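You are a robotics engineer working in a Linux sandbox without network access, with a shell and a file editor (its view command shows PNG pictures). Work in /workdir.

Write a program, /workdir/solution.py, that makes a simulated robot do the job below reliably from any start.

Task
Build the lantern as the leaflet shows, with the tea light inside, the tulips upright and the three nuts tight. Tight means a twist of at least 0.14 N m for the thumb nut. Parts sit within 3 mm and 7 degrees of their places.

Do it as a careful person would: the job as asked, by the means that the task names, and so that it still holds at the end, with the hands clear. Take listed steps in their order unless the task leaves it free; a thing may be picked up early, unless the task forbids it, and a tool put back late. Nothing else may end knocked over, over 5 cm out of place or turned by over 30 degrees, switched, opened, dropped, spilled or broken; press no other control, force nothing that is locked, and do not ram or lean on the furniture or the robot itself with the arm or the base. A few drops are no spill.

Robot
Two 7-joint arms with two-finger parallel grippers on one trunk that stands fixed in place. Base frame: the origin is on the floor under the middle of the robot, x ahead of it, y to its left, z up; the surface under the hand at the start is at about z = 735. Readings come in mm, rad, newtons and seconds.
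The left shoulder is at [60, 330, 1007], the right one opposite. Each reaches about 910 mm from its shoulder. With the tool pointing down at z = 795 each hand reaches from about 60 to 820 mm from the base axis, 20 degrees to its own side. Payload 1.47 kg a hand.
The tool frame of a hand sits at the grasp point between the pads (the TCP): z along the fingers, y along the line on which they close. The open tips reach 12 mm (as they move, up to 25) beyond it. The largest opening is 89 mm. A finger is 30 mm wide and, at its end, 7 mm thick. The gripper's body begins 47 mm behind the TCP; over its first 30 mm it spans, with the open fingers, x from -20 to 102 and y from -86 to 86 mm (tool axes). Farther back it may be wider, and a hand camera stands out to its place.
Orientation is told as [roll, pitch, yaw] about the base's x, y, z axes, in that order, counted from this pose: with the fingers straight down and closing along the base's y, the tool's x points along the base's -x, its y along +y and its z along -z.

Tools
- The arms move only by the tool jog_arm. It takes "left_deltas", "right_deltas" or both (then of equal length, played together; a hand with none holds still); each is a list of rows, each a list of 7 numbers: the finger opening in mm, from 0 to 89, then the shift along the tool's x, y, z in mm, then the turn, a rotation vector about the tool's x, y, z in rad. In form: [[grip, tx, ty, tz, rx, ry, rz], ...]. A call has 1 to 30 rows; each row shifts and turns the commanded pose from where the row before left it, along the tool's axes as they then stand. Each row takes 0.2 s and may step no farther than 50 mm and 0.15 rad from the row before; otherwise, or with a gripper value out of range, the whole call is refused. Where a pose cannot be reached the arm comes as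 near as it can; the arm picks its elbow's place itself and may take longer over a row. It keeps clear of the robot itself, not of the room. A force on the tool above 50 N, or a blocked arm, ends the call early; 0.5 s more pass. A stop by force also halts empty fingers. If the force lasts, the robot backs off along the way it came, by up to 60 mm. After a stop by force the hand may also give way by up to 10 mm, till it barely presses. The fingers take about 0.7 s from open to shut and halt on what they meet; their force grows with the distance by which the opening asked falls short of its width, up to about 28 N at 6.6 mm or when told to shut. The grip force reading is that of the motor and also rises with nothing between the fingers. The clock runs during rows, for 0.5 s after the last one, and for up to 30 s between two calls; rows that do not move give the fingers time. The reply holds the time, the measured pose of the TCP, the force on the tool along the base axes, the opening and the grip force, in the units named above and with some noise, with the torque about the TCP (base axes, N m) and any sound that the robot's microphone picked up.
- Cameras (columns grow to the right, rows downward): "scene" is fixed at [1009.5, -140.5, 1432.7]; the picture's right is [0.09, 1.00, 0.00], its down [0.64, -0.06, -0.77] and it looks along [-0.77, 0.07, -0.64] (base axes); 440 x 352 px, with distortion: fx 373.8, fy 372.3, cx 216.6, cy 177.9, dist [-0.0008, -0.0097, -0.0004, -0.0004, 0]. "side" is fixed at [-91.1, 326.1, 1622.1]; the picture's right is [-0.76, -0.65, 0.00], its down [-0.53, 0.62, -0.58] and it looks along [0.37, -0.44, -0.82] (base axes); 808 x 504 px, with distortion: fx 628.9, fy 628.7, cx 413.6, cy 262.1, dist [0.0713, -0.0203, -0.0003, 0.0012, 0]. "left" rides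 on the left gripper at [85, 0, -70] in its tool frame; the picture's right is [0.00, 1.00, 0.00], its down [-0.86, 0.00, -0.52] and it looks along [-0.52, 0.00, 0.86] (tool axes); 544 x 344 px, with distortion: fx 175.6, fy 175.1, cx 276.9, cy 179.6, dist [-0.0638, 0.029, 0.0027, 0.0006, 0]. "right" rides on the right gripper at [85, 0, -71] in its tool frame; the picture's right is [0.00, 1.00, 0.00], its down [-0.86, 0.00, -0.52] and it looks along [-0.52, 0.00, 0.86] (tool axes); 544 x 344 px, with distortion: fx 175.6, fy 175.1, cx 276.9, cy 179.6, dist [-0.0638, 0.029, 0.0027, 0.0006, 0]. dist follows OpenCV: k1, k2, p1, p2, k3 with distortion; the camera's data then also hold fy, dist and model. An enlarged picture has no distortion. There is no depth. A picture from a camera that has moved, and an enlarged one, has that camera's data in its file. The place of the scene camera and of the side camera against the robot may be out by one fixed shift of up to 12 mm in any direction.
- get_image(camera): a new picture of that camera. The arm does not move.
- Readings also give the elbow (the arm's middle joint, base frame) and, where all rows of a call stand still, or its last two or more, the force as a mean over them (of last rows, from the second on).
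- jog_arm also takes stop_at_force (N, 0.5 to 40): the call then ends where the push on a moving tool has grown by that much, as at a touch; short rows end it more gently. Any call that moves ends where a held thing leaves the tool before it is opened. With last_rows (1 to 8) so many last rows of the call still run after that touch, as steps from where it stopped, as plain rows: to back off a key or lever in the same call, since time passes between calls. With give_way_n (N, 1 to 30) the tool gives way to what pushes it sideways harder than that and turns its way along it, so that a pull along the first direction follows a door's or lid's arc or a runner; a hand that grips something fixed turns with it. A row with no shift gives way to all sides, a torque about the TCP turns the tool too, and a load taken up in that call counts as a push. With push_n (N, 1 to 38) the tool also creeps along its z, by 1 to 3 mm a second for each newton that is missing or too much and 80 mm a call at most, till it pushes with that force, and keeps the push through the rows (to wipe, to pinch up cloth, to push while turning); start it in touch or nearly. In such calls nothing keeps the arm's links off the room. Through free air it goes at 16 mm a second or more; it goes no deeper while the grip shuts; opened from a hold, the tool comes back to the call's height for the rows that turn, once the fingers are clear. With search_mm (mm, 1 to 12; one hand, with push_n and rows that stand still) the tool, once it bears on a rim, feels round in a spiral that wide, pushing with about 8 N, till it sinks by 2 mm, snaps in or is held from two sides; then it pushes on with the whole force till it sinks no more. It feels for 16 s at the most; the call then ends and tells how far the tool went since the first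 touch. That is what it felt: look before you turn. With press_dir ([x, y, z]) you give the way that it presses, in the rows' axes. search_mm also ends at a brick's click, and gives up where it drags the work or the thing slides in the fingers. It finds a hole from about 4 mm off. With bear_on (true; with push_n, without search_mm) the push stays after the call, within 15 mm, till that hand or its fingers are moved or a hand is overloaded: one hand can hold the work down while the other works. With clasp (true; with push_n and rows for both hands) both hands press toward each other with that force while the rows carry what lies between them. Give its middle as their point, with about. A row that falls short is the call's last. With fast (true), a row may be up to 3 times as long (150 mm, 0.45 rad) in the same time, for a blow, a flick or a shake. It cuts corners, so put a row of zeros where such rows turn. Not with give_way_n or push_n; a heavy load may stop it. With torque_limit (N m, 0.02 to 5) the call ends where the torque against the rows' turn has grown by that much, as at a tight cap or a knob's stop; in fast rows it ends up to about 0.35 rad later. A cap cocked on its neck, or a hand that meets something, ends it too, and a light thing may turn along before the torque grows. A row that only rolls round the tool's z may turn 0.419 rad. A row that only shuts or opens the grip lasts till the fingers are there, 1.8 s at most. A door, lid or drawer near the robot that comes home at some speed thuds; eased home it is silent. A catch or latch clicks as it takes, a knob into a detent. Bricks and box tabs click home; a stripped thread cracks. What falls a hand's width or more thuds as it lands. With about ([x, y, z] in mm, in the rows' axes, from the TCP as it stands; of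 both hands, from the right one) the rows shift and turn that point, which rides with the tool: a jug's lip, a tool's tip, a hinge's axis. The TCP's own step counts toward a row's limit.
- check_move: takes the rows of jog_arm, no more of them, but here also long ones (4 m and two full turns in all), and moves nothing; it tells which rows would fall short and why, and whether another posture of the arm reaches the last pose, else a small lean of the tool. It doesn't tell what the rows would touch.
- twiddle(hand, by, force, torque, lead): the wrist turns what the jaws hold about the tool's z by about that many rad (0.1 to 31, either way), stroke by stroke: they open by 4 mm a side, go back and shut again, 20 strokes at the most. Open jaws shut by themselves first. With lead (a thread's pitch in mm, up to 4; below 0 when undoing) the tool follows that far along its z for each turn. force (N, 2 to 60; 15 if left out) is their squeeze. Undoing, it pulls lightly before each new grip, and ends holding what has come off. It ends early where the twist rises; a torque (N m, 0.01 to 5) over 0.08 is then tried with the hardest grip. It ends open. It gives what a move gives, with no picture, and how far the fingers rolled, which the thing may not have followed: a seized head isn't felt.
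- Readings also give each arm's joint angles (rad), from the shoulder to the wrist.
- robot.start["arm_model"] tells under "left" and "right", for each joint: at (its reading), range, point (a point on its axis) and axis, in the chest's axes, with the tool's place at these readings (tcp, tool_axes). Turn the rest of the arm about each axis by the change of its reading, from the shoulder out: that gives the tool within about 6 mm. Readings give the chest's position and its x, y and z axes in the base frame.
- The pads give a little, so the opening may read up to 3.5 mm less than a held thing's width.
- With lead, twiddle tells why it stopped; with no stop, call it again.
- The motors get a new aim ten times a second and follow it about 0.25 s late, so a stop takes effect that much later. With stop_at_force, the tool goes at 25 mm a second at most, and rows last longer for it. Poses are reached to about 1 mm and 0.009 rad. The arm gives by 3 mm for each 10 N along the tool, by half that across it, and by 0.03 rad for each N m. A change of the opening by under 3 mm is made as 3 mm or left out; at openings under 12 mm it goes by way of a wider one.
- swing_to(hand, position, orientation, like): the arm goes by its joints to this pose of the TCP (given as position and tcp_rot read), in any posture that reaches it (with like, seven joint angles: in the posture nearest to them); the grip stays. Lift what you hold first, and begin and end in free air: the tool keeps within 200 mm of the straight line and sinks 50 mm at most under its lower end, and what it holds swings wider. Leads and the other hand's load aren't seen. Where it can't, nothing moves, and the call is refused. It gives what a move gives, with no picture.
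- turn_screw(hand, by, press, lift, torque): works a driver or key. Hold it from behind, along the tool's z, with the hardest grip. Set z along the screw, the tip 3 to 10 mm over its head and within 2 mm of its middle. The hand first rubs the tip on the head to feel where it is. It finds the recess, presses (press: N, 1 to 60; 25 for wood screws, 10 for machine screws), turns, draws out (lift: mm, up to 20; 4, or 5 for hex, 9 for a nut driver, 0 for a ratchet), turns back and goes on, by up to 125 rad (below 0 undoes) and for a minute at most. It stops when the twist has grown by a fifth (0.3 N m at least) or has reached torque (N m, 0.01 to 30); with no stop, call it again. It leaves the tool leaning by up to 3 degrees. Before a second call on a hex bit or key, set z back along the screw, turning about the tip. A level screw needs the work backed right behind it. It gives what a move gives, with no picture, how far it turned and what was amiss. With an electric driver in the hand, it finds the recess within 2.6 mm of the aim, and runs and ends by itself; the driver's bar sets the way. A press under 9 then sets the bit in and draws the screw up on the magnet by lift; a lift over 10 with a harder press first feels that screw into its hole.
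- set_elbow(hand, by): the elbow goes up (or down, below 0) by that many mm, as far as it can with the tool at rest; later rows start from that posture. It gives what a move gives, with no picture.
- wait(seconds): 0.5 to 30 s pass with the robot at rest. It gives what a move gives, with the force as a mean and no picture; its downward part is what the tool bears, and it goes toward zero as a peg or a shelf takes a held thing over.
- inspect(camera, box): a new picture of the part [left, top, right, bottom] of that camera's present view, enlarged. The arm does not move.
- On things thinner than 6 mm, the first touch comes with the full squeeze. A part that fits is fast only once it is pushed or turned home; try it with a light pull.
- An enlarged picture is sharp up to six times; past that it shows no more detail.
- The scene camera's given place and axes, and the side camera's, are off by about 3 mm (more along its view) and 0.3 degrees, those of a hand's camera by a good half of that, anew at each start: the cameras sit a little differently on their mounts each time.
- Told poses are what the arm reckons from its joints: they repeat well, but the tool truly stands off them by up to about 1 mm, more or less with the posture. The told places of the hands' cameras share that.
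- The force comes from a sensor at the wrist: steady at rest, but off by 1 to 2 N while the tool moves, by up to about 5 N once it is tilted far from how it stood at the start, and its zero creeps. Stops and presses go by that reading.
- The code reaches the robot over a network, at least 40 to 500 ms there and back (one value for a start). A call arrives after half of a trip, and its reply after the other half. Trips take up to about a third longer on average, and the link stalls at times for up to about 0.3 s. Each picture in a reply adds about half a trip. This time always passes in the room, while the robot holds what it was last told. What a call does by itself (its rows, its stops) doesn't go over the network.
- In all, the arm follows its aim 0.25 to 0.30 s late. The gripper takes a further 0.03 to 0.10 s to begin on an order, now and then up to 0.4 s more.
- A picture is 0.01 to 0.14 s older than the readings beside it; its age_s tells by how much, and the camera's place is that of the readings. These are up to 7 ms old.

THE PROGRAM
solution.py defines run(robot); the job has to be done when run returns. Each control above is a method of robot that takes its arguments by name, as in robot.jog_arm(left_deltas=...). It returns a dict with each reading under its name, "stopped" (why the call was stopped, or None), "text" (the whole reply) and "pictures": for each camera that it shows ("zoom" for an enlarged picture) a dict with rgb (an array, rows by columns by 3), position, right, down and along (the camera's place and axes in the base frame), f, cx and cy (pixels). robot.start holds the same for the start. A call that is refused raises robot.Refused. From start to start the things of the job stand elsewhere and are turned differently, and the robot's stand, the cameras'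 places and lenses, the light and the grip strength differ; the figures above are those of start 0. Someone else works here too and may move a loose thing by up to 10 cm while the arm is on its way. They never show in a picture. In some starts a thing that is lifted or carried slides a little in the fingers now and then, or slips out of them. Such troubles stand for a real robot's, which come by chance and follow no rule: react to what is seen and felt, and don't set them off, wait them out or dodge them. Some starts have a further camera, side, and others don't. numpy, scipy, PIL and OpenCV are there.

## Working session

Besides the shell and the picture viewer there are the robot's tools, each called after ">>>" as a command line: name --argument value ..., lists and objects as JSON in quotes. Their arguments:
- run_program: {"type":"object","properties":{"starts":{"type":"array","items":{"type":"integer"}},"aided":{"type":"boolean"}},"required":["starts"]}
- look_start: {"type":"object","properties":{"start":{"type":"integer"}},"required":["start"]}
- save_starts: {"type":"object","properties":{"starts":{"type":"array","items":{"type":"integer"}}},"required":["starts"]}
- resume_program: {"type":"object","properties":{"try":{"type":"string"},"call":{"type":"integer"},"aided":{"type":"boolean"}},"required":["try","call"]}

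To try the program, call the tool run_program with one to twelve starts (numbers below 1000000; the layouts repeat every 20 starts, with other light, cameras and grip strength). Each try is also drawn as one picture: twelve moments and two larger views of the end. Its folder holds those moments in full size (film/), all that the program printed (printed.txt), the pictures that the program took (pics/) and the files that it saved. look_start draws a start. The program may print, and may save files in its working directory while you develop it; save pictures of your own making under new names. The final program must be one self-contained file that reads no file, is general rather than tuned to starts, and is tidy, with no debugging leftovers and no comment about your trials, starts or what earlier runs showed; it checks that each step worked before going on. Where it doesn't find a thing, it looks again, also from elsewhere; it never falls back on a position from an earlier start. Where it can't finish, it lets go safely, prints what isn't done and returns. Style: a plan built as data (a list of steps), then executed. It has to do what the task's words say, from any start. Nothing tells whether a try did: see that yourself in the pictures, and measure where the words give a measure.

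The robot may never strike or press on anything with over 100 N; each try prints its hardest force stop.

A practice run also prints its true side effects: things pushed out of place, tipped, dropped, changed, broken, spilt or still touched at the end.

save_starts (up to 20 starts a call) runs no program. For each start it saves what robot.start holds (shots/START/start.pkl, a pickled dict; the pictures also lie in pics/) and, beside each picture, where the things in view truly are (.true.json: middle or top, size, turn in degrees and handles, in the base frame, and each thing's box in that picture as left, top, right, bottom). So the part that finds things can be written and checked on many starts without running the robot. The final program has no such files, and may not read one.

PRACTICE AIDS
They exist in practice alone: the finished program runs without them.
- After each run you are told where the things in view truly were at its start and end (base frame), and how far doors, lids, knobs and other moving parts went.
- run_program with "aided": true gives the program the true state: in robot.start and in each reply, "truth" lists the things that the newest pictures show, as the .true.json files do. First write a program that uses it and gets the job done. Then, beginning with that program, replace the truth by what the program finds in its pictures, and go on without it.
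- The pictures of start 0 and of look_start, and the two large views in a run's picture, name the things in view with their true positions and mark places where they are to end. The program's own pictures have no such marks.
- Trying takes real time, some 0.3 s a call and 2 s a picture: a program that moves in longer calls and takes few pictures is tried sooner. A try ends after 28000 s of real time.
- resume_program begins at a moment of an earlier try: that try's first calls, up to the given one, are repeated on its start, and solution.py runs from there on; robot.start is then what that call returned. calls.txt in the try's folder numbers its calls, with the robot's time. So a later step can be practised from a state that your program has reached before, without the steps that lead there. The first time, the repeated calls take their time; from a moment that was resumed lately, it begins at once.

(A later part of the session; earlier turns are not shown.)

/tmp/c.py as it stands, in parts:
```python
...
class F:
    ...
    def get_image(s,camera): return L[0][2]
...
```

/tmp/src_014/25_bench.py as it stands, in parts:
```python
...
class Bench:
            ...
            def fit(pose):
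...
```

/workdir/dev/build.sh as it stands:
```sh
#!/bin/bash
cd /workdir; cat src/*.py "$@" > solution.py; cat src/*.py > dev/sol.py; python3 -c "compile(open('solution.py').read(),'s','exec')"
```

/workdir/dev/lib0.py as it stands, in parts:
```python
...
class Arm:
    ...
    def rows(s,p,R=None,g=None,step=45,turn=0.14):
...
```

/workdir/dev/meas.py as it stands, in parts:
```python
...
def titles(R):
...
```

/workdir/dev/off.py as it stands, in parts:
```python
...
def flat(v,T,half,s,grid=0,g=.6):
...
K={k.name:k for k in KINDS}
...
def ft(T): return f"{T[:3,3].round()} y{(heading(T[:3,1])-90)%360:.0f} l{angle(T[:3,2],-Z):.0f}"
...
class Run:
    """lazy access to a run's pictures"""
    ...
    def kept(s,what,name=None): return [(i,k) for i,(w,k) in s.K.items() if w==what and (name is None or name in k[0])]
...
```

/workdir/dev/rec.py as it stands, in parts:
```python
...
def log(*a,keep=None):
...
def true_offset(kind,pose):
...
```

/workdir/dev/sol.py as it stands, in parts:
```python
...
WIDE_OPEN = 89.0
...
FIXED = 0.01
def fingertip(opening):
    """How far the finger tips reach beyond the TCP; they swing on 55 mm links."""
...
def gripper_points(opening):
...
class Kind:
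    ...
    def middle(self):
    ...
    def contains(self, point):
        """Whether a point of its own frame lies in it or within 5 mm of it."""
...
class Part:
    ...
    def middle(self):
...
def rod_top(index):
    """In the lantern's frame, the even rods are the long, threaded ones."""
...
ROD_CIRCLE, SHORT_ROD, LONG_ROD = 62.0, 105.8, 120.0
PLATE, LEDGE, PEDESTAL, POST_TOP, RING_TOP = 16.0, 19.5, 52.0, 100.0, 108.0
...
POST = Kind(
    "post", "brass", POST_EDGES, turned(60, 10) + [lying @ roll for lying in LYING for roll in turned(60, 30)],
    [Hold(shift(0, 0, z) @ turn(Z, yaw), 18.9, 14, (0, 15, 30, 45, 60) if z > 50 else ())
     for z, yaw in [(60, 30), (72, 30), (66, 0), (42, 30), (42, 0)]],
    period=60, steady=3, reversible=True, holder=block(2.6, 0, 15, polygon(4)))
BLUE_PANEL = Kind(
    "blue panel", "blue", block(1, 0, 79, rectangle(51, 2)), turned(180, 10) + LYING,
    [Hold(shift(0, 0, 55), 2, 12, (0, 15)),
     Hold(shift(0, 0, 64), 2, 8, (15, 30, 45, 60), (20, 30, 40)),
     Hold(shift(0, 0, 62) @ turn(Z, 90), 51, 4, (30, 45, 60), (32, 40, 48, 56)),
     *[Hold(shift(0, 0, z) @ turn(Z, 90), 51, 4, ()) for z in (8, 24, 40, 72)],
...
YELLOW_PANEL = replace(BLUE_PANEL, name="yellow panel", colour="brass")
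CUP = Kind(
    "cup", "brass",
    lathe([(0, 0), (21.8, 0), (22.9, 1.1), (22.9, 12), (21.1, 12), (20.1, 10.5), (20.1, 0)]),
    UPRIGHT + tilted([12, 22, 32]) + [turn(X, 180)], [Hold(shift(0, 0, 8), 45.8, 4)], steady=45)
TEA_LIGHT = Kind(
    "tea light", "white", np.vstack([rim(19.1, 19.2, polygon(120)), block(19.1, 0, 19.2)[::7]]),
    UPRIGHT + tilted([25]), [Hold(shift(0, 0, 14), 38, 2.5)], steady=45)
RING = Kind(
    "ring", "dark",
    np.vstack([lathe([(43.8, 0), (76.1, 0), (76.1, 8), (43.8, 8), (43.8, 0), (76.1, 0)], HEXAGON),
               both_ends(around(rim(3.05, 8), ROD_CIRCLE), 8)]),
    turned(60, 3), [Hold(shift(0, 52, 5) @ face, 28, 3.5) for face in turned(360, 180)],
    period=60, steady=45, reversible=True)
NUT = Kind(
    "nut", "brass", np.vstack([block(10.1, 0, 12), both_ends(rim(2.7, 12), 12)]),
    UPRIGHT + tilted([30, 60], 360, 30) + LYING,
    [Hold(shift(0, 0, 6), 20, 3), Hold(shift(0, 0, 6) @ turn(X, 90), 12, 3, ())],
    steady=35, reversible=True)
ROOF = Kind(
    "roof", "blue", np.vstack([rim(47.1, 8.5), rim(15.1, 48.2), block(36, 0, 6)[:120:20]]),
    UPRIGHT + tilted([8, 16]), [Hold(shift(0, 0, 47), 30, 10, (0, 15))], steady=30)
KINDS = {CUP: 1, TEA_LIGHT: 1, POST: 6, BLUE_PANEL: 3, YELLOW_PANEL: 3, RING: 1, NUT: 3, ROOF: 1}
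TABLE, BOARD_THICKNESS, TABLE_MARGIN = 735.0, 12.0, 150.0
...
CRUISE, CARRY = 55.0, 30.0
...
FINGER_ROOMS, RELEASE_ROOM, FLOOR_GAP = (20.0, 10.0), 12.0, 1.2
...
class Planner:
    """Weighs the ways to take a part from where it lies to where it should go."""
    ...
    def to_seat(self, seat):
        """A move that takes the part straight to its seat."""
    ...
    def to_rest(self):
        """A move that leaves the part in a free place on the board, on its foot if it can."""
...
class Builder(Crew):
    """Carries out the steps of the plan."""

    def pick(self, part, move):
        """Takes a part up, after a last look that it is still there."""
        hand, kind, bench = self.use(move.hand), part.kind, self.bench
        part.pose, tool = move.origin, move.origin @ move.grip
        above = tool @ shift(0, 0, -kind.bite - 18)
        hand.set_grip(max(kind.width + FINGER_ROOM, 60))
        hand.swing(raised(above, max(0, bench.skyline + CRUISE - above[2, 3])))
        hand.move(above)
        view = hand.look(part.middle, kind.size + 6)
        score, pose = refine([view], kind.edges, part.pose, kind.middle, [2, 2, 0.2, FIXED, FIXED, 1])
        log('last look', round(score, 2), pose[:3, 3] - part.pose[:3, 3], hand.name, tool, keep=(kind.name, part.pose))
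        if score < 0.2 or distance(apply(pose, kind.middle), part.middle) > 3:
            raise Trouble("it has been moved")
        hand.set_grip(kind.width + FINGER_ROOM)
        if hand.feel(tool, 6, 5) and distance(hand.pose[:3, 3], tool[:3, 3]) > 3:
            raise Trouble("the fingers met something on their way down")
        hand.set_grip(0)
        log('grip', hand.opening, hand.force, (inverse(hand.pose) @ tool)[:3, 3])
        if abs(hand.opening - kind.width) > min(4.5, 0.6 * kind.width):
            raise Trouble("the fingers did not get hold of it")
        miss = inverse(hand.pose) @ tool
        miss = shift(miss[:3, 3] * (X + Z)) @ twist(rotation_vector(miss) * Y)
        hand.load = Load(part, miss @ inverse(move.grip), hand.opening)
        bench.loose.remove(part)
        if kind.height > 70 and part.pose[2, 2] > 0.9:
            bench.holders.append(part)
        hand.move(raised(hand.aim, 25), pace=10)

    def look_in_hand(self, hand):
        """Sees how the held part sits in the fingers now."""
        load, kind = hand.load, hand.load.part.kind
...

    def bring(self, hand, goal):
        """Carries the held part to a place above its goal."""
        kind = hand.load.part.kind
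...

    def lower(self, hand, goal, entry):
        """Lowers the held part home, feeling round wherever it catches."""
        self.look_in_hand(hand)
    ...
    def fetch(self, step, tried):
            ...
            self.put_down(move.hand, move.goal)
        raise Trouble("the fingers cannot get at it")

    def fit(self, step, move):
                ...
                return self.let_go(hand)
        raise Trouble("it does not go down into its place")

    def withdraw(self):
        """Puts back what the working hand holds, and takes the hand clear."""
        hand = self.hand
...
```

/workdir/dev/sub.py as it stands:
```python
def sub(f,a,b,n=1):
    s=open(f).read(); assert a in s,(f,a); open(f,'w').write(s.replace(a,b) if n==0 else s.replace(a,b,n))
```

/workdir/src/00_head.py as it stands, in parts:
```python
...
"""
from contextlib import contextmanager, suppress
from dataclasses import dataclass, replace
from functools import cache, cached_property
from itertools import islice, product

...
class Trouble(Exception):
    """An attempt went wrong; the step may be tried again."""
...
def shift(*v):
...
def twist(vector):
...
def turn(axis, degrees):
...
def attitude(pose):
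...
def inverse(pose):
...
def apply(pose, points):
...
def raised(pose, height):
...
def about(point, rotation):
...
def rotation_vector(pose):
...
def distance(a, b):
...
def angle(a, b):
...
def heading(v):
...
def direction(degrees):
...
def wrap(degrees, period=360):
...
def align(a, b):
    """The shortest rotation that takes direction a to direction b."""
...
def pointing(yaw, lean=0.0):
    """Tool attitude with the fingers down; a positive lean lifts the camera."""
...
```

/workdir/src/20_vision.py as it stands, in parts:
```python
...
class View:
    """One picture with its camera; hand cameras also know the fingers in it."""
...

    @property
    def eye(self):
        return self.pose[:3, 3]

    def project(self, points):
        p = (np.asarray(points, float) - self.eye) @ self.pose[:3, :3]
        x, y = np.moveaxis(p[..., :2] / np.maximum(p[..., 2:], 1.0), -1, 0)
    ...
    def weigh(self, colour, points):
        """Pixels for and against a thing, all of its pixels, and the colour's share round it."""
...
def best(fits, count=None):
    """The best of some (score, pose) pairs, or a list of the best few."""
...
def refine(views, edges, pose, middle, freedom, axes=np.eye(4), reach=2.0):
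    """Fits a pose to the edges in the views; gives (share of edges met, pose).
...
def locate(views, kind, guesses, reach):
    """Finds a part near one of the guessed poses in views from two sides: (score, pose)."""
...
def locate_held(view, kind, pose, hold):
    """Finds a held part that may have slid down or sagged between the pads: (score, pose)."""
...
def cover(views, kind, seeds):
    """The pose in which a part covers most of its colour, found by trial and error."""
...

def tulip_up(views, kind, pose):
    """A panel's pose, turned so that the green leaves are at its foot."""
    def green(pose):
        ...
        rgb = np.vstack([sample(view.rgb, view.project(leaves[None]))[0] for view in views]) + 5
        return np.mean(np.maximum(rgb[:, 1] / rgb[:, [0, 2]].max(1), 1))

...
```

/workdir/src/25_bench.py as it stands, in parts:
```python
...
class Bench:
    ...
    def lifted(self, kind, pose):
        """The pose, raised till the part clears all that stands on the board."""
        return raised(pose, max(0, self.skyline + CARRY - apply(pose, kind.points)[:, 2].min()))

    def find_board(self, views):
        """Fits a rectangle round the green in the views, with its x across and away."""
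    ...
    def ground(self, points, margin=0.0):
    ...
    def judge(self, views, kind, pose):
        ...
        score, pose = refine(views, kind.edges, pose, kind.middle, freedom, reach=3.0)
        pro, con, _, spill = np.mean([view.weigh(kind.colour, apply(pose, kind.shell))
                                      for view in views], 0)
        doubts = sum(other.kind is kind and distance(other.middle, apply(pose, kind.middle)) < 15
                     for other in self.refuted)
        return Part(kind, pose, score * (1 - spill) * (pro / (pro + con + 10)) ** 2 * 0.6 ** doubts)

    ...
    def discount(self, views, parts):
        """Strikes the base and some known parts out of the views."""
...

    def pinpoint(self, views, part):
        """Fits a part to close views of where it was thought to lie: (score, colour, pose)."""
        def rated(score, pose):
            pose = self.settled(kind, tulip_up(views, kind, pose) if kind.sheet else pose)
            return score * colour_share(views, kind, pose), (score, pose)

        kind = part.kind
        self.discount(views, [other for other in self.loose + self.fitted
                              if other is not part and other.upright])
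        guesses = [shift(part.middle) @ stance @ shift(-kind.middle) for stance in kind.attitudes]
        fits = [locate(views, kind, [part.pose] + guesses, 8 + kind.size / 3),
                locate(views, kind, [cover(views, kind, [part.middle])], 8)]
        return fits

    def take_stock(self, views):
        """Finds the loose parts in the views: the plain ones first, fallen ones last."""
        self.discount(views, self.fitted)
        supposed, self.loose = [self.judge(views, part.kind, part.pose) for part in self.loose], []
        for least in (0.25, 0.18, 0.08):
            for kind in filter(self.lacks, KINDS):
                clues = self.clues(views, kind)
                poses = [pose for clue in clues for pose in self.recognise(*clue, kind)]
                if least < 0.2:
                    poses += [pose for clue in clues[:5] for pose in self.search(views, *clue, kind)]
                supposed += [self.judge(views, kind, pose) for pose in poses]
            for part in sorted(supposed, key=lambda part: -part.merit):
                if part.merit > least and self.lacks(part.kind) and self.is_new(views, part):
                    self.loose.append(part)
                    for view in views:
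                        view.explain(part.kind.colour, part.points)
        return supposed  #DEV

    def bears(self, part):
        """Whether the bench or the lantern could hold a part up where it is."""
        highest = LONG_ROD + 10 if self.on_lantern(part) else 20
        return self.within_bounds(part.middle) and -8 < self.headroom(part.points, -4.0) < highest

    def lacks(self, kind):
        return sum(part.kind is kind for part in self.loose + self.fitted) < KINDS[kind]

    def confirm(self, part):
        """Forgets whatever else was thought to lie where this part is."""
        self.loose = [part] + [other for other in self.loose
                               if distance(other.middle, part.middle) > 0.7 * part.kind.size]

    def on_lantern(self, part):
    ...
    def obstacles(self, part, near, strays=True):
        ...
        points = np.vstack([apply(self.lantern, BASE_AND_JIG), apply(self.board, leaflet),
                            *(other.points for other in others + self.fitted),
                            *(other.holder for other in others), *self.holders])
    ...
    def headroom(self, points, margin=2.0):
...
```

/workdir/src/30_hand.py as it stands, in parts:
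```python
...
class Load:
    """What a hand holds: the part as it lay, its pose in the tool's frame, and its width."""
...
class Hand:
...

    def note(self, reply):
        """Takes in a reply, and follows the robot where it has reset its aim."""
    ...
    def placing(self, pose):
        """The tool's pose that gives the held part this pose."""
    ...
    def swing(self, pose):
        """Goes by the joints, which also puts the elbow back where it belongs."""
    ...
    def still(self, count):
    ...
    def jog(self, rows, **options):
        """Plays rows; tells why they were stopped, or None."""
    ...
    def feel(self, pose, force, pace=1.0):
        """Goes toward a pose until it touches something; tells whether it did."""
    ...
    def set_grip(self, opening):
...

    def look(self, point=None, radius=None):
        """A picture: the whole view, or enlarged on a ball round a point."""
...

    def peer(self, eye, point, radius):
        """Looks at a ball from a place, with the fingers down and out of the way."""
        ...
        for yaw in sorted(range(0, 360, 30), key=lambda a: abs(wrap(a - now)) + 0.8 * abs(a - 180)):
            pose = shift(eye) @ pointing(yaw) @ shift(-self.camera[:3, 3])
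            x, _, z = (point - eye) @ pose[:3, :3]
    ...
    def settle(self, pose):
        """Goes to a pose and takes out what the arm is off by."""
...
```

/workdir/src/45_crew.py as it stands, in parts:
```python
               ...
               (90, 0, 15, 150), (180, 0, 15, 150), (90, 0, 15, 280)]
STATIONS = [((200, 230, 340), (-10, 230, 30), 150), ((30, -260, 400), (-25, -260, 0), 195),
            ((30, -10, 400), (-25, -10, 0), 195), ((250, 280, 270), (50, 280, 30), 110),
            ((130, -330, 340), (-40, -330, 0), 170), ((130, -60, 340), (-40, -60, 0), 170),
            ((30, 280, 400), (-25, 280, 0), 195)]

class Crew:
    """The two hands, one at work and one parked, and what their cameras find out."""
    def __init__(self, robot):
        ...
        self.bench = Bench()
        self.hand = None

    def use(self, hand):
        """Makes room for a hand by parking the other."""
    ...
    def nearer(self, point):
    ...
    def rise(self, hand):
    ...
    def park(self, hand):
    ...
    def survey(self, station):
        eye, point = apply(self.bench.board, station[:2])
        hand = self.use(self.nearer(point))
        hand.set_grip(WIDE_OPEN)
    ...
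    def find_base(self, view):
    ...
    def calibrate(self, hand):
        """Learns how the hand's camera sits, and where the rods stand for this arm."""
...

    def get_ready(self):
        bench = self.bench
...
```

View /tmp/a.png

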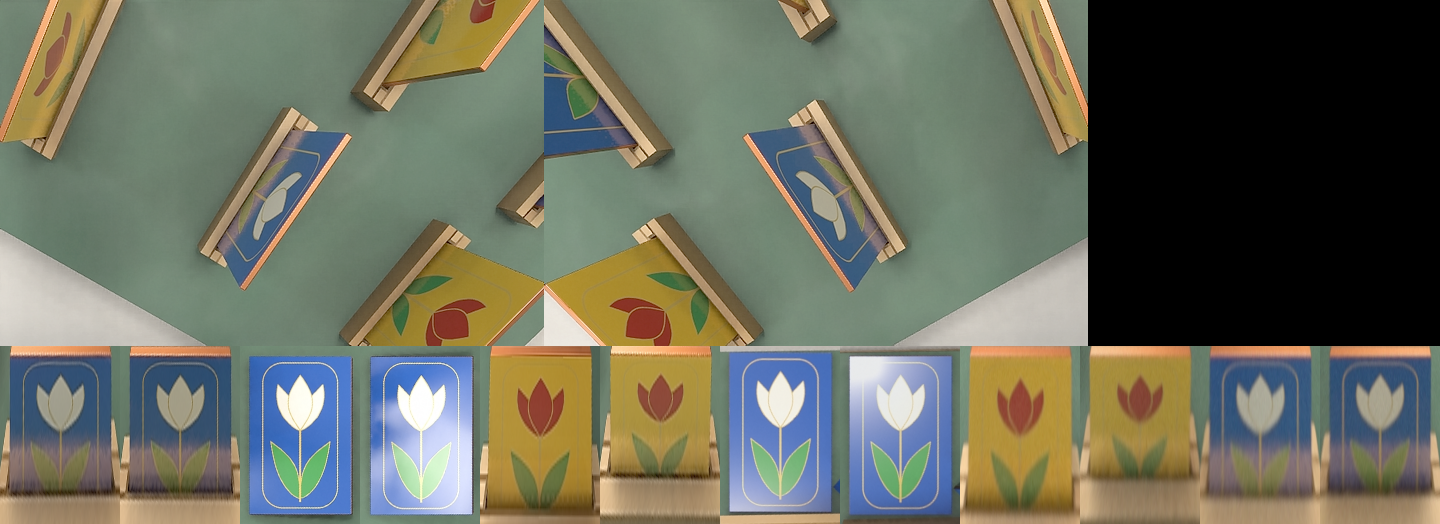

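```bash
cd /workdir && cat > /tmp/e.py <<'E'
from sub import sub
f='src/20_vision.py'
sub(f,'''        return np.mean(np.maximum(rgb[:, 1] / rgb[:, [0, 2]].max(1), 1))''','''        return np.mean(rgb[:, 1] / rgb.sum(1))''')
sub(f,'''def tulip_up(''','''def colour_share(views, kind, pose):
    """How much of a part's outline is filled with its colour, and how much of its fringe."""
    counts = [view.weigh(kind.colour, apply(pose, kind.shell)) for view in views]
    pro, con, _, spill = np.mean(counts, 0)
    return pro / (pro + con + 10), spill


def tulip_up(''')
f='src/25_bench.py'
s=open(f).read()
a=s.index('    def pinpoint(');b=s.index('    def take_stock(')
s=s[:a]+'''    def pinpoint(self, views, part):
        """Fits a part to close views of where it was thought to lie; tells whether it is there."""
        def merit(fit):
            return fit[0] * colour_share(views, kind, fit[1])[0] ** 2

        kind = part.kind
        self.discount(views, [other for other in self.loose + self.fitted if other.upright
                              and distance(other.middle, part.middle) > 0.5 * kind.size])
        guesses = [shift(part.middle) @ stance @ shift(-kind.middle) for stance in kind.attitudes]
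        fits = [locate(views, kind, [part.pose] + guesses, 8 + kind.size / 3)]
        if merit(fits[0]) < 0.3 or abs(fits[0][1][2, 2]) < 0.99:
            fits += [locate(views, kind, [cover(views, kind, [part.middle + up * Z])], 8)
                     for up in (0, 15)]
        score, pose = max(fits, key=merit)
        share, _ = colour_share(views, kind, pose)
        if kind.sheet:
            pose = tulip_up(views, kind, pose)
        elif kind.reversible and pose[2, 2] < 0:
            pose = pose @ kind.flip
        found = self.settled(Part(kind, pose))
        log('measure', kind.name, score, share, pose, 'moved', found.middle - part.middle, true_offset(kind, found.pose), keep=(kind.name, part.pose, pose))
        if score < 0.28 or share < 0.45 or not self.bears(found):
            return False
        part.pose = found.pose
        return True

    def settled(self, part):
        """The part, made level if it stands or lies nearly so."""
        kind, pose = part.kind, part.pose
        face, floor = pose[:3, 1] * np.sign(pose[2, 1]), self.ground(part.middle)
        if angle(pose[:3, 2], Z) < (1.5 if kind is RING else 7 if kind.sheet else 5):
            pivot = (pose @ kind.holds[0].frame)[:3, 3]
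            pose = about(pivot, align(pose[:3, 2], Z)) @ pose
        elif kind.sheet and angle(face, Z) < 10 and part.middle[2] < floor + 4:
            pose = about(part.middle, align(face, Z)) @ pose
            pose = raised(pose, floor + 1 - part.middle[2])
        elif not kind.period:
            pose = pose @ turn(Z, heading(pose[2, :2]))
        elif kind is POST and part.middle[2] < floor + 12:
            pose = pose @ turn(Z, wrap(heading(pose[2, :2]), 30))
        return Part(kind, pose)

'''+s[b:]
a=s.index('        pro, con, _, spill = np.mean([view.weigh');b=s.index('        doubts =')
s=s[:a]+'        share, spill = colour_share(views, kind, pose)\n'+s[b:]
s=s.replace('(pro / (pro + con + 10)) ** 2','share ** 2')
s=s.replace('''        self.loose = [part] + [other for other in self.loose
                               if distance(other.middle, part.middle) > 0.7 * part.kind.size]
''','''        self.loose = [part] + [other for other in self.loose if other is not part
                               and not part.kind.contains(apply(inverse(part.pose), other.middle))]
''')
open(f,'w').write(s)

f='src/45_crew.py'
s=open(f).read()
a=s.index('STATIONS = [');b=s.index('class Crew')
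s=s[:a]+'''STATIONS = [((30, -10, 400), (-25, -10, 0), 195), ((30, -260, 400), (-25, -260, 0), 195),
            ((130, -330, 340), (-40, -330, 0), 170), ((200, 230, 340), (-10, 230, 30), 150),
            ((30, 280, 400), (-25, 280, 0), 195), ((130, -60, 340), (-40, -60, 0), 170),
            ((250, 280, 270), (50, 280, 30), 110), ((90, 110, 330), (40, 60, 0), 150)]


'''+s[b:]
s=s.replace('''        self.hand = None
''','''        self.hand, self.surveys = None, 0
''')
s=s.replace('''        eye, point = apply(self.bench.board, station[:2])
        hand''','''        """A wide view from a station, which stands a little elsewhere each time round."""
        eye, point = apply(self.bench.board, station[:2])
        eye = eye + min(self.surveys, 1) * 30 * direction(137 * self.surveys)
        hand''')
a=s.index('    def get_ready(')
s=s[:a]+'''    def get_ready(self, step):
        """Finds the board, the lantern's base and the parts."""
        bench = self.bench
        for hand in self.hands:
            with suppress(OutOfReach):
                hand.swing(shift(hand.pose[:3, 3]) @ pointing(hand.yaw))
        bench.find_board([View(self.robot.get_image(camera="scene")["pictures"]["scene"])])
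        bench.lantern = self.find_base(self.survey(STATIONS[0]))
        for hand in sorted(self.hands, key=lambda hand: hand is not self.hand):
            self.calibrate(hand)
        self.take_stock()

    def tour(self, stations):
        """Views from those of the stations that can be reached, the working hand's first."""
        views = []
        for station in sorted(stations, key=lambda station: -self.hand.side * station[1][1]):
            with suppress(OutOfReach):
                views.append(self.survey(station))
        return views

    def take_stock(self):
        """Looks the whole bench over afresh, and from more places if a part is missing."""
        bench, views = self.bench, self.tour(STATIONS[:5])
        if not bench.fitted and len(views) == 5:
            bench.find_board(views)
        bench.take_stock(views)
        if any(map(bench.lacks, KINDS)) or bench.refuted:
            bench.take_stock(views + self.tour(STATIONS[5:]))
        self.surveys += 1
        log('stock', [(p.kind.name[:4], p.merit, p.middle.round(), round(angle(p.pose[:3, 2], Z))) for p in self.bench.loose])

    def views_of(self, hand, part, spare):
        """Two pictures of a part, from either side; from further out if its ends should show."""
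        height = self.bench.skyline + CRUISE - hand.camera[2, 3] - part.middle[2]
        height = max(height, 3.2 * part.kind.size, 110)
        bearing = heading(part.pose[:3, 0]) + 90 + 25 * wrap(len(self.bench.refuted), 3)
        spread = 0.55 if part.kind is POST and not part.upright else 0.27
        toward = apply(hand.aim, hand.camera[:3, 3]) - part.middle
        bearing += 180 * (direction(bearing) @ toward < 0)
        return [hand.peer([part.middle + height * (Z + out * direction(bearing + side + veer))
                           for out, veer in product((spread, 0.25, 0.1), (0, 45, -45))],
                          part.middle, part.kind.size * 0.8 + spare) for side in (0, 180)]

    def measure(self, part):
        """Takes a close look at a loose part; tells whether it is there."""
        for _ in range(3):
            expected = part.middle
            views = self.views_of(self.use(self.nearer(expected)), part, 20)
            if not self.bench.pinpoint(views, part):
                return False
            if distance(part.middle, expected) < 15:
                return True
        return False

    def find(self, kind):
        """Gives the loose parts of a kind one by one; then looks again, from elsewhere."""
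        bench = self.bench
        for again in range(3):
            if again:
                self.take_stock()
            parts = [part for part in bench.loose if part.kind is kind]
            parts.sort(key=lambda part: (not bench.on_lantern(part), not part.upright,
                                         distance(part.middle, bench.lantern[:3, 3])))
            for part in filter(bench.loose.__contains__, parts):
                if self.measure(part):
                    bench.confirm(part)
                    yield part
                else:
                    bench.loose.remove(part)
                    bench.refuted.append(part)

    def seen_at(self, kind, seat):
        """The part that shows at a seat, or None."""
        part = Part(kind, seat)
        views = self.views_of(self.hand, part, 8)
        edges = kind.edges[kind.edges[:, 2] > kind.height - 2] if kind.height > 70 else kind.edges
        freedom = [2, 2, 3, 1, 1, 5 if kind.period else FIXED]
        guesses = [raised(seat, up) @ turn(Z, yaw) for up in (0, 3, 6)
                   for yaw in ((0, 15, 30, -15) if kind is POST else (0,))]
        fits = [refine(views, edges, guess, kind.middle, freedom) for guess in guesses]
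        score, pose = best([(fits[0][0] + 0.08, fits[0][1]), *fits])
        log('check', kind.name, score, fits[0][0], colour_share(views, kind, pose)[0], apply(pose, kind.middle) - part.middle, np.degrees(rotation_vector(pose @ inverse(seat))), true_offset(kind, seat), keep=(kind.name, seat))
        return Part(kind, pose) if score > 0.32 else None


'''
s=s.replace("self.loose = [part] + [","self.loose[:] = [part] + [")
open(f,'w').write(s)
sub('src/25_bench.py',"self.loose = [part] + [other for other in self.loose if other is not part\n                               and","self.loose[:] = [other for other in self.loose if other is part\n                         or")
f='src/30_hand.py'
s=open(f).read()
a=s.index('    def peer(');b=s.index('            pose = shift(eye) @ pointing(yaw)')
s=s[:a]+'''    def peer(self, eyes, point, radius):
        """Looks at a ball from the first of some places that can be reached."""
        now = heading(self.aim[:3, 1]) - 90
        yaws = sorted(range(0, 360, 30), key=lambda yaw: abs(wrap(yaw - now)) + 0.8 * abs(yaw - 180))
        for eye, yaw in product(eyes, yaws):
'''+s[b:]
open(f,'w').write(s)
E
dev/py /tmp/e.py
cat > src/50_build.py <<'E'
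# ---------------------------------------------------------------- the work

ATTEMPTS, HOME = 7, 1.8
TIGHT, PITCH = 0.2, 0.8


class Builder(Crew):
    """Carries out the steps of the plan."""

    def pick(self, part, move):
        """Takes a part up, after a last look that it is still there."""
        hand, kind, width = self.use(move.hand), part.kind, move.hold.width
        part.pose, tool = move.origin, move.origin @ move.grip
        nearest = apply(inverse(tool), part.points)[:, 2].min()
        above = tool @ shift(0, 0, nearest - fingertip(width) - 18)
        hand.set_grip(move.opening)
        hand.swing(raised(above, max(0, self.bench.skyline + CRUISE - above[2, 3])))
        hand.move(above)
        view = hand.look(part.middle, kind.size + 6)
        score, pose = refine([view], kind.edges, part.pose, kind.middle, [2, 2, 0.2, FIXED, FIXED, 1])
        log('last look', score, pose[:3, 3] - part.pose[:3, 3], hand.name, tool, 'hold', kind.holds.index(move.hold), move.opening, 'cost', move.cost, keep=(kind.name, part.pose))
        if score < 0.2 or distance(apply(pose, kind.middle), part.middle) > 3:
            raise Trouble("it has been moved")
        if hand.feel(tool, 6, 5) and distance(hand.pose[:3, 3], tool[:3, 3]) > 4:
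            raise Trouble("the fingers met something on their way down")
        if self.bench.headroom(apply(tool, gripper_points(width))) < 0.5:
            hand.scrape_shut()
        else:
            hand.set_grip(0)
        log('grip', hand.opening, hand.force, (inverse(hand.pose) @ tool)[:3, 3])
        if abs(hand.opening - width) > min(4.5, 0.6 * width):
            raise Trouble("the fingers did not get hold of it")
        miss = inverse(hand.pose) @ tool
        miss = shift(miss[:3, 3] * (X + Z)) @ twist(rotation_vector(miss) * Y)
        hand.load = Load(part, move.hold, miss @ inverse(move.grip), hand.opening)
        self.bench.loose.remove(part)
        if not self.bench.on_lantern(part):
            self.bench.holders.append(part.holder)
        hand.move(raised(hand.aim, 25), pace=10)

    def look_in_hand(self, hand):
        """Sees how the held part sits in the fingers now."""
        load, kind = hand.load, hand.load.part.kind
        thought = hand.pose @ load.held
        view = hand.look(apply(thought, kind.middle), kind.size + (20 if kind.sheet else 10))
        score, pose = locate_held(view, kind, thought, load.hold)
        log('in hand', score, (inverse(hand.pose) @ pose - load.held)[:3, 3], np.degrees(rotation_vector(inverse(hand.pose) @ pose @ inverse(load.held))), hand.opening, true_offset(kind, thought), keep=(kind.name, load.held, kind.holds.index(load.hold)))
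        if kind.sheet and load.hold is kind.holds[0]:
            pose = raised(thought, -hand.above(pose))
        if score > 0.3:
            load.held = inverse(hand.pose) @ pose

    def bring(self, hand, goal):
        """Carries the held part to a place above its goal."""
        kind = hand.load.part.kind
        hand.move(hand.placing(self.bench.lifted(kind, hand.aim @ hand.load.held)))
        hand.swing(hand.placing(self.bench.lifted(kind, goal)))

    def lower(self, hand, goal, entry):
        """Lowers the held part home, feeling round wherever it catches."""
        self.look_in_hand(hand)
        hand.settle(hand.placing(raised(goal, entry + 5)))
        for _ in range(4):
            touched = hand.feel(raised(hand.aim, -hand.above(goal) - 4), 5, 2.5)
            log('lower', touched, (hand.pose @ hand.load.held)[:3, 3] - goal[:3, 3], hand.force)
            if hand.above(goal) > HOME:
                self.look_in_hand(hand)
            before = hand.above(goal)
            if before < HOME:
                return True
            stopped = hand.jog(hand.still(8), push_n=6, search_mm=4, press_dir=hand.downward)
            hand.aim = shift(hand.pose[:3, 3]) @ attitude(hand.placing(goal))
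            log('search', stopped, (hand.pose @ hand.load.held)[:3, 3] - goal[:3, 3], hand.force)
            if before - 1.5 < hand.above(goal) < min(entry - 30, hand.load.part.kind.bite):
                return True
        return False

    def let_go(self, hand):
        hand.load = None
        hand.set_grip(hand.opening + RELEASE_ROOM)
        hand.move(hand.aim @ shift(0, 0, -40), pace=15)
        self.rise(hand)
        hand.set_grip(WIDE_OPEN)

    def put_down(self, hand, goal):
        kind = hand.load.part.kind
        self.bring(hand, goal)
        hand.move(hand.placing(raised(goal, 15 + kind.bite)))
        hand.feel(hand.placing(raised(goal, -1)), 4, 3)
        log('rest', goal, 'tool', hand.pose, hand.above(goal))
        self.let_go(hand)
        self.bench.loose.append(Part(kind, goal))

    def fetch(self, step):
        """Takes up the step's part, first setting it down elsewhere if it lies awkwardly."""
        for _ in range(4):
            for part in self.find(step.kind):
                planner = Planner(self.bench, self.hands, part, self.tried)
                direct = planner.to_seat(step.seat)
                move = direct or planner.to_rest()
                if move:
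                    break
                log('no move')
            else:
                raise Trouble(f"no {step.kind.name} is to be seen where the fingers can get at it")
            self.tried.append(move)
            self.pick(part, move)
            if direct:
                return move
            self.put_down(move.hand, move.goal)
        raise Trouble("it does not come to lie well")

    def install(self, step):
        """Fetches a part, sets it in its place and looks that it sits there."""
        move = self.fetch(step)
        hand = move.hand
        entry = (hand.lantern @ step.seat)[2, 3] + step.entry - move.goal[2, 3]
        with self.mishaps(step):
            for _ in range(2):
                self.bring(hand, move.goal)
                if self.lower(hand, move.goal, entry):
                    break
            else:
                raise Trouble("it does not go down into its place")
            self.let_go(hand)
        self.bench.fitted.append(self.check(step))

    def tighten(self, step):
        """Runs a nut down its thread till the twist tells that it is tight."""
        bench = self.bench
        nut = min(bench.fitted, key=lambda part: distance(part.middle, step.place(bench.lantern)))
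        move = Planner(bench, self.hands, nut, self.tried).to_seat(step.seat)
        if move is None:
            raise Trouble("the fingers cannot get at it")
        self.tried.append(move)
        hand = self.use(move.hand)
        tool = raised(move.goal @ move.grip, 1.5)
        hand.set_grip(move.hold.release)
        hand.swing(raised(tool, CRUISE))
        hand.settle(raised(tool, 25))
        for _ in range(7):
            if hand.feel(shift(tool[:3, 3]) @ attitude(hand.aim), 6, 5):
                raise Trouble("the fingers met something beside the nut")
            stopped = hand.twiddle(by=13, force=15, torque=TIGHT, lead=PITCH)
            log('twiddle', hand.pose, hand.pose[:3, 3] - tool[:3, 3], hand.opening, {k: v for k, v in hand.reading.items() if not k.startswith(('left_', 'right_', 'chest', 'truth', 'text', 'pict'))})
            if stopped and "torque" in stopped:
                self.let_go(hand)
                nut.pose = self.check(step).pose
                return
        raise Trouble("it does not get tight")

    def check(self, step):
        """The step's part as it is seen in its seat; one that sits askew counts as loose."""
        kind, seat = step.kind, self.hand.lantern @ step.seat
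        part = self.seen_at(kind, seat)
        if part is None:
            raise Trouble("it is not in its place")
        askew = np.degrees(np.linalg.norm(rotation_vector(part.pose @ inverse(seat))))
        if distance(part.middle, apply(seat, kind.middle)) > step.play or askew > 6:
            self.bench.loose.append(part)
            raise Trouble("it sits askew")
        return Part(kind, seat)

    def withdraw(self):
        """Puts back what the working hand holds, and takes the hand clear."""
        hand = self.hand
        with suppress(*self.faults):
            if hand.load:
                self.put_down(hand, hand.load.part.pose)
        with suppress(*self.faults):
            if hand.load:
                hand.feel(raised(hand.aim, TABLE - hand.aim[2, 3]), 4, 5)
        with suppress(*self.faults):
            self.let_go(hand)

    @property
    def faults(self):
        return Trouble, self.robot.Refused  #DEV
        return Trouble, self.robot.Refused, ValueError, IndexError, cv2.error

    @contextmanager
    def mishaps(self, step):
        try:
            yield
        except self.faults as fault:
            print(f"{step.title}: {fault}")
            log('TROUBLE', fault, self.hand.reading['stopped'], self.hand.pose)
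            self.robot.get_image(camera=self.hand.name)  #DEV
            if self.hand:
                self.withdraw()

    def carry_out(self, step):
        """Tries a step, looking round afresh after each failure; tells whether it is done."""
        self.tried = []
        for attempt in range(ATTEMPTS):
            log('==', step.title, round(self.hands[0].reading['clock'] if not self.hand else self.hand.reading['clock']))
            with self.mishaps(step):
                if attempt and step.action is Builder.install:
                    self.take_stock()
                step.action(self, step)
                return True
        return False

    def finish(self):
        """Takes both hands clear of the work."""
        with suppress(*self.faults):
            if self.hand:
                self.park(self.hand)


E
cat > src/60_plan.py <<'E'
# ---------------------------------------------------------------- the plan

@dataclass(frozen=True, eq=False)
class Step:
    title: str
    action: Callable
    kind: Kind = None
    seat: np.ndarray = None  # in the lantern's frame
    entry: float = 0.0       # how far above the seat the part begins to engage
    play: float = 2.7        # how far from the seat the part may be seen afterwards

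    def place(self, lantern):
        return apply(lantern @ self.seat, self.kind.middle)


def corner(index, height):
    return turn(Z, 60 * index) @ shift(ROD_CIRCLE, 0, height) @ turn(Z, 30)


def side(index, height):
    """The side that follows a corner anticlockwise, seen from above."""
    return turn(Z, 60 * index + 30) @ shift(ROD_CIRCLE * np.sqrt(0.75), 0, height) @ turn(Z, 90)


INSTALL, TIGHTEN = Builder.install, Builder.tighten
SLOT, THREAD = POST_TOP - LEDGE, 5.5

PLAN = [
    Step("find the base and the parts", Builder.get_ready),
    Step("cup on the pedestal", INSTALL, CUP, shift(0, 0, PEDESTAL), 4),
    Step("tea light in the cup", INSTALL, TEA_LIGHT, shift(0, 0, PEDESTAL + 2), 10, 3.5),
    *[Step(f"post {k + 1}", INSTALL, POST, corner(k, PLATE), rod_top(k)[2] - PLATE)
      for k in range(6)],
    *[Step(f"blue panel {k + 1}", INSTALL, BLUE_PANEL, side(2 * k + 1, LEDGE), SLOT)
      for k in range(3)],
    *[Step(f"yellow panel {k + 1}", INSTALL, YELLOW_PANEL, side(2 * k, LEDGE), SLOT)
      for k in range(3)],
    Step("top ring", INSTALL, RING, shift(0, 0, POST_TOP), LONG_ROD - POST_TOP),
    *[Step(f"nut {k + 1} on its rod", INSTALL, NUT, corner(2 * k, RING_TOP + THREAD), 6.5, 4.0)
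      for k in range(3)],
    *[Step(f"nut {k + 1} tight", TIGHTEN, NUT, corner(2 * k, RING_TOP)) for k in range(3)],
    *[Step(f"nut {k + 1} still tight", TIGHTEN, NUT, corner(2 * k, RING_TOP)) for k in range(2)],
    Step("roof", INSTALL, ROOF, shift(0, 0, RING_TOP - 7), 8, 3.5),
]


def run(robot):
    builder = Builder(robot)
    undone = list(dropwhile(builder.carry_out, PLAN))
    builder.finish()
    if undone:
        print("Not done:", ", ".join(step.title for step in undone))
E
cat > /tmp/e.py <<'E'
from sub import sub
sub('src/00_head.py','import islice','import dropwhile, islice')
sub('src/00_head.py','from contextlib','from collections.abc import Callable\nfrom contextlib')
f='src/30_hand.py'
sub(f,'''    def note(self''','''    @property
    def downward(self):
        """The way down, in the axes of the rows."""
        return (-self.aim[2, :3]).tolist()

    def note(self''')
sub(f,'''    def look(self''','''    def scrape_shut(self):
        """Shuts the fingers with their tips on the board, to catch something flat."""
        self.feel(raised(self.aim, -8), 3)
        log('floor', self.pose, self.force)
        self.grip = 0.0
        self.jog(self.still(4), push_n=2, press_dir=self.downward)
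        self.aim = shift(self.pose[:3, 3]) @ attitude(self.aim)

    def twiddle(self, **options):
        """Turns what is between the fingers; tells why it was stopped, or None."""
        stopped = self.note(self.robot.twiddle(hand=self.name, **options))
        self.aim, self.grip = self.pose, self.opening
        return stopped

    def look(self''')
sub('src/25_bench.py','self.skyline + CARRY - apply','self.skyline + max(CARRY, kind.bite) - apply')
sub('src/45_crew.py','self.hand, self.surveys = None, 0','self.hand, self.surveys, self.tried = None, 0, []')
sub('src/25_bench.py','''*(other.points for other in others + self.fitted),''','''*(other.points for other in others + self.fitted if other is not part),''')
E
dev/py /tmp/e.py; dev/build.sh dev/rec.py; grep -n "twiddle" runs/014_start*/out.txt | grep -v "None\|rose to the torque" | cut -c1-300; cat > /tmp/b.py <<'E'
from off import *
R=Run('014_start7')
for i in (229,643,646): print({k:v for k,v in R.L[i][1].items() if 'delta' not in k},[l for l in R.L[i][2]['text'].split('\n') if not l.startswith(('left_','right_','chest'))][:6])
E
dev/py /tmp/b.py | cut -c1-700
```

```text
runs/014_start4/out.txt:218:1027 twiddle <[515.6 13.6 891.8] yaw171 lean1/-5> 11.45 {'stopped': 'the grip shut on nothing', 'clock': 1852.2, 'fingers rolled': 10.123, 'strokes': 6, 'pictures': {}}
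{'push_n': 6, 'search_mm': 4, 'press_dir': [-0.013999542671148512, 2.168404344971009e-18, 0.9999020016006562]} ['clock: 311.6', "left joints allow a turn about the tool's z of: [3.665, -3.665]"]
{'hand': 'right', 'by': 31, 'force': 15, 'torque': 0.2, 'lead': 0.8} ['clock: 992.0', 'fingers rolled: 19.373', 'strokes: 7']
{'hand': 'right', 'by': 31, 'force': 15, 'torque': 0.2, 'lead': 0.8} ['clock: 1071.0', 'fingers rolled: 18.186', 'strokes: 8', 'stopped: the twist at the wrist rose to the torque asked for']
```

```bash
cd /workdir && cat > /tmp/e.py <<'E'
from sub import sub
sub('src/50_build.py','shift(tool[:3, 3]) @ attitude(hand.aim), 6, 5)','shift(tool[:3, 3]) @ pointing(hand.facing), 6, 5)')
f='src/30_hand.py'
sub(f,'''    @property
    def downward''','''    @property
    def facing(self):
        return heading(self.aim[:3, 1]) - 90

    @property
    def downward''')
sub(f,'''        now = heading(self.aim[:3, 1]) - 90
        yaws = sorted(range(0, 360, 30), key=lambda yaw: abs(wrap(yaw - now)) + 0.8 * abs(yaw - 180))
''','''        yaws = sorted(range(0, 360, 30),
                      key=lambda yaw: abs(wrap(yaw - self.facing)) + 0.8 * abs(yaw - 180))
''')
E
dev/py /tmp/e.py; dev/build.sh dev/rec.py; cat > dev/plan.py <<'E'
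from meas import *
def fm(m): return 'None' if m is None else f"{m.hand.name[0]} c{m.cost:.1f} w{m.hold.width:.0f}/{m.opening:.0f} z{m.hold.frame[2,3]:.0f} {ft(m.origin@m.grip)} -> {ft(m.goal@m.grip)} t{angle(m.goal[:3,2],Z):.0f}"
def stepof(title): return next(s for s in PLAN if s.title.startswith(title))
if __name__=='__main__':
  for run in sys.argv[1:]:
    R=Run(run);tt=titles(R);seen=set()
    for i,(name,p0,p1) in R.kept('measure'):
        k=K[name]
        if tt(i) in seen: continue
        seen.add(tt(i));B=R.builder(tt(i));b=B.bench;part=b.settled(Part(k,p1@k.flip if p1[2,2]<-.5 else p1));b.loose=[p for p in b.loose if distance(p.middle,part.middle)>k.size and p.merit>.3]+[part]
        t0=time.time();P=Planner(b,B.hands,part,[]);m=P.to_seat(stepof(tt(i)).seat);d=bool(m);m=m or P.to_rest()
        if not d or m.cost>4 or m.hold is not k.holds[0]: print(run[4:],tt(i)[:14],'direct' if d else 'rest',fm(m),round(time.time()-t0,1),flush=True)
E
(dev/py dev/plan.py 014_start7 014_start0 > /tmp/o1 2>&1 &  dev/py dev/plan.py 014_start17 014_start4 > /tmp/o2 2>&1; wait); cat /tmp/o1 /tmp/o2
```

```text
start7 post 1 direct l c1.9 w19/39 z72 [600. 129. 830.] y90 l0 -> [570.  61. 846.] y90 l0 t0 2.2
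start7 top ring direct r c1.3 w28/48 z5 [ 529. -197.  773.] y270 l0 -> [519.  -2. 872.] y270 l0 t0 0.9
start0 cup on the ped rest r c2.6 w46/66 z8 [ 217. -180.  771.] y222 l23 -> [ 274. -117.  778.] y270 l15 t15 10.0
start0 blue panel 2 rest l c6.1 w51/71 z72 [304. 242. 783.] y108 l0 -> [265. -20. 825.] y60 l30 t30 1.0
start0 blue panel 3 rest l c3.2 w51/71 z24 [302. 212. 779.] y208 l15 -> [278.  17. 780.] y90 l0 t105 2.2
start0 yellow panel 2 rest r c5.5 w51/61 z72 [417.  -4. 852.] y299 l15 -> [278.  23. 827.] y270 l15 t30 3.3
start0 top ring direct r c0.3 w28/48 z5 [ 417. -228.  773.] y235 l0 -> [369. -51. 872.] y270 l0 t0 0.5
start0 nut 1 rest None 3.1
start0 nut 3 rest None 1.5
start17 top ring direct r c1.3 w28/48 z5 [ 489. -166.  773.] y256 l0 -> [468.  98. 872.] y270 l0 t0 0.5
start17 nut 3 rest l c3.9 w20/40 z6 [299. -97. 764.] y10 l30 -> [381. -74. 775.] y90 l30 t30 3.6
start4 post 3 direct l c1.6 w19/39 z72 [600. 179. 829.] y90 l0 -> [516.  18. 846.] y90 l0 t0 2.0
start4 blue panel 3 rest None 0.9
start4 yellow panel 1 direct l c5.6 w2/22 z64 [520.  47. 853.] y79 l15 -> [540.  93. 876.] y30 l15 t0 1.1
start4 top ring direct r c1.8 w28/48 z5 [ 556. -148.  774.] y292 l0 -> [518.  49. 872.] y270 l0 t0 0.9
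start4 nut 1 rest r c5.1 w20/40 z6 [ 502. -368.  769.] y281 l33 -> [ 451. -296.  775.] y180 l30 t30 2.9
start4 nut 2 rest r c10.2 w20/40 z6 [ 359. -300.  768.] y183 l15 -> [ 430. -297.  779.] y210 l15 t90 2.2
start4 nut 3 rest r c3.6 w20/40 z6 [ 353. -136.  765.] y175 l30 -> [ 431. -124.  775.] y270 l30 t30 3.1
```

```bash
cd /workdir && grep -A3 "== nut [13]" runs/014_start0/out.txt | grep measure | cut -c1-120 | head -4; grep -A8 "== nut 2" runs/014_start4/out.txt | cut -c1-160; cat > /tmp/b.py <<'E'
from plan import *
for run in ('014_start0','014_start4'):
    B=Run(run).builder(PLAN[1].title);b=B.bench;print(fp(b.board),b.half,fp(b.lantern))
import cProfile,pstats
B=Run('014_start0').builder(PLAN[1].title);b=B.bench
part=[p for p in b.loose if p.kind is CUP][0];P=Planner(b,B.hands,part,[])
cProfile.run('m=P.to_seat(PLAN[1].seat)','/tmp/prof');print(fp(part.pose),fm(m))
pstats.Stats('/tmp/prof').sort_stats('cumtime').print_stats(8)
E
dev/py /tmp/b.py | cut -c1-150
```

```text
1851 measure nut 0.41 <[380.0 2.7 762.1] tilt82.5@-60 yaw30.1> moved [-14.0 1.0 6.1]
1881 measure nut 0.72 <[356.1 -217.3 746.9] tilt1.4@-120 yaw-0.0> moved [0.4 -0.4 0.3]
1962 measure nut 0.23 <[318.3 264.6 753.9] tilt92.6@-62 yaw28.3> moved [8.1 -8.2 -3.2]
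1982 measure nut 0.44 <[238.5 -446.7 764.2] tilt77.3@-90 yaw0.2> moved [9.9 -2.4 7.8]
978 == nut 2 1656
984 measure nut 0.60 <[354.5 -300.1 744.5] tilt89.7@3 yaw93.5> moved [0.9 0.5 0.7]
989 last look 0.42 [-0.9 0.1 0.1] right <[364.4 -299.5 767.6] yaw183 lean-30/0>
992 grip 19.10 [-1.4 -1.7 0.0] [-0.4 -0.2 -0.4]
997 rest <[460.5 -259.8 756.4] tilt30.0@30 yaw-150.0> tool <[448.0 -267.6 776.3] yaw210 lean30/0> -0.24
1007 measure nut 0.53 <[458.1 -260.8 746.2] tilt1.2@-84 yaw0.1> moved [-5.0 -2.7 0.4]
1012 last look 0.41 [-0.4 -0.2 0.0] right <[458.1 -260.9 774.2] yaw225 lean0/0>
1015 grip 20.90 [-0.6 -0.9 0.8] [0.5 -0.3 -0.2]
1020 in hand 0.50 [-0.2 0.5 -1.1] [0.0 -4.0 -0.0] 20.90 
[383.4 -49.9 746.6] t0.0@0 y0.1 [158.17 400.4 ] [419.6 -52.  746.6] t0.0@-87 y89.9
[527.7  48.2 745.8] t0.0@0 y0.0 [153.25 401.74] [570.4  49.1 745.8] t0.0@55 y90.1
[ 223.9 -187.1  748. ] t32.0@180 y-90.0 None
Thu Dec 31 09:14:15 2026    /tmp/prof

         3511684 function calls (3510804 primitive calls) in 3.293 seconds

   Ordered by: cumulative time
   List reduced from 289 to 8 due to restriction <8>

   ncalls  tottime  percall  cumtime  percall filename:lineno(function)
        1    0.000    0.000    3.293    3.293 {built-in method builtins.exec}
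        1    0.000    0.000    3.293    3.293 <string>:1(<module>)
        1    0.000    0.000    3.293    3.293 /workdir/dev/sol.py:1275(to_seat)
        1    0.001    0.001    3.293    3.293 /workdir/dev/sol.py:1236(picks)
        1    0.000    0.000    3.219    3.219 /workdir/dev/sol.py:1252(<genexpr>)
       48    0.000    0.000    3.219    0.067 /workdir/dev/sol.py:1271(reaches)
       96    0.001    0.000    3.215    0.033 /workdir/dev/sol.py:1272(<genexpr>)
       48    0.000    0.000    3.215    0.067 {built-in method builtins.all}
```

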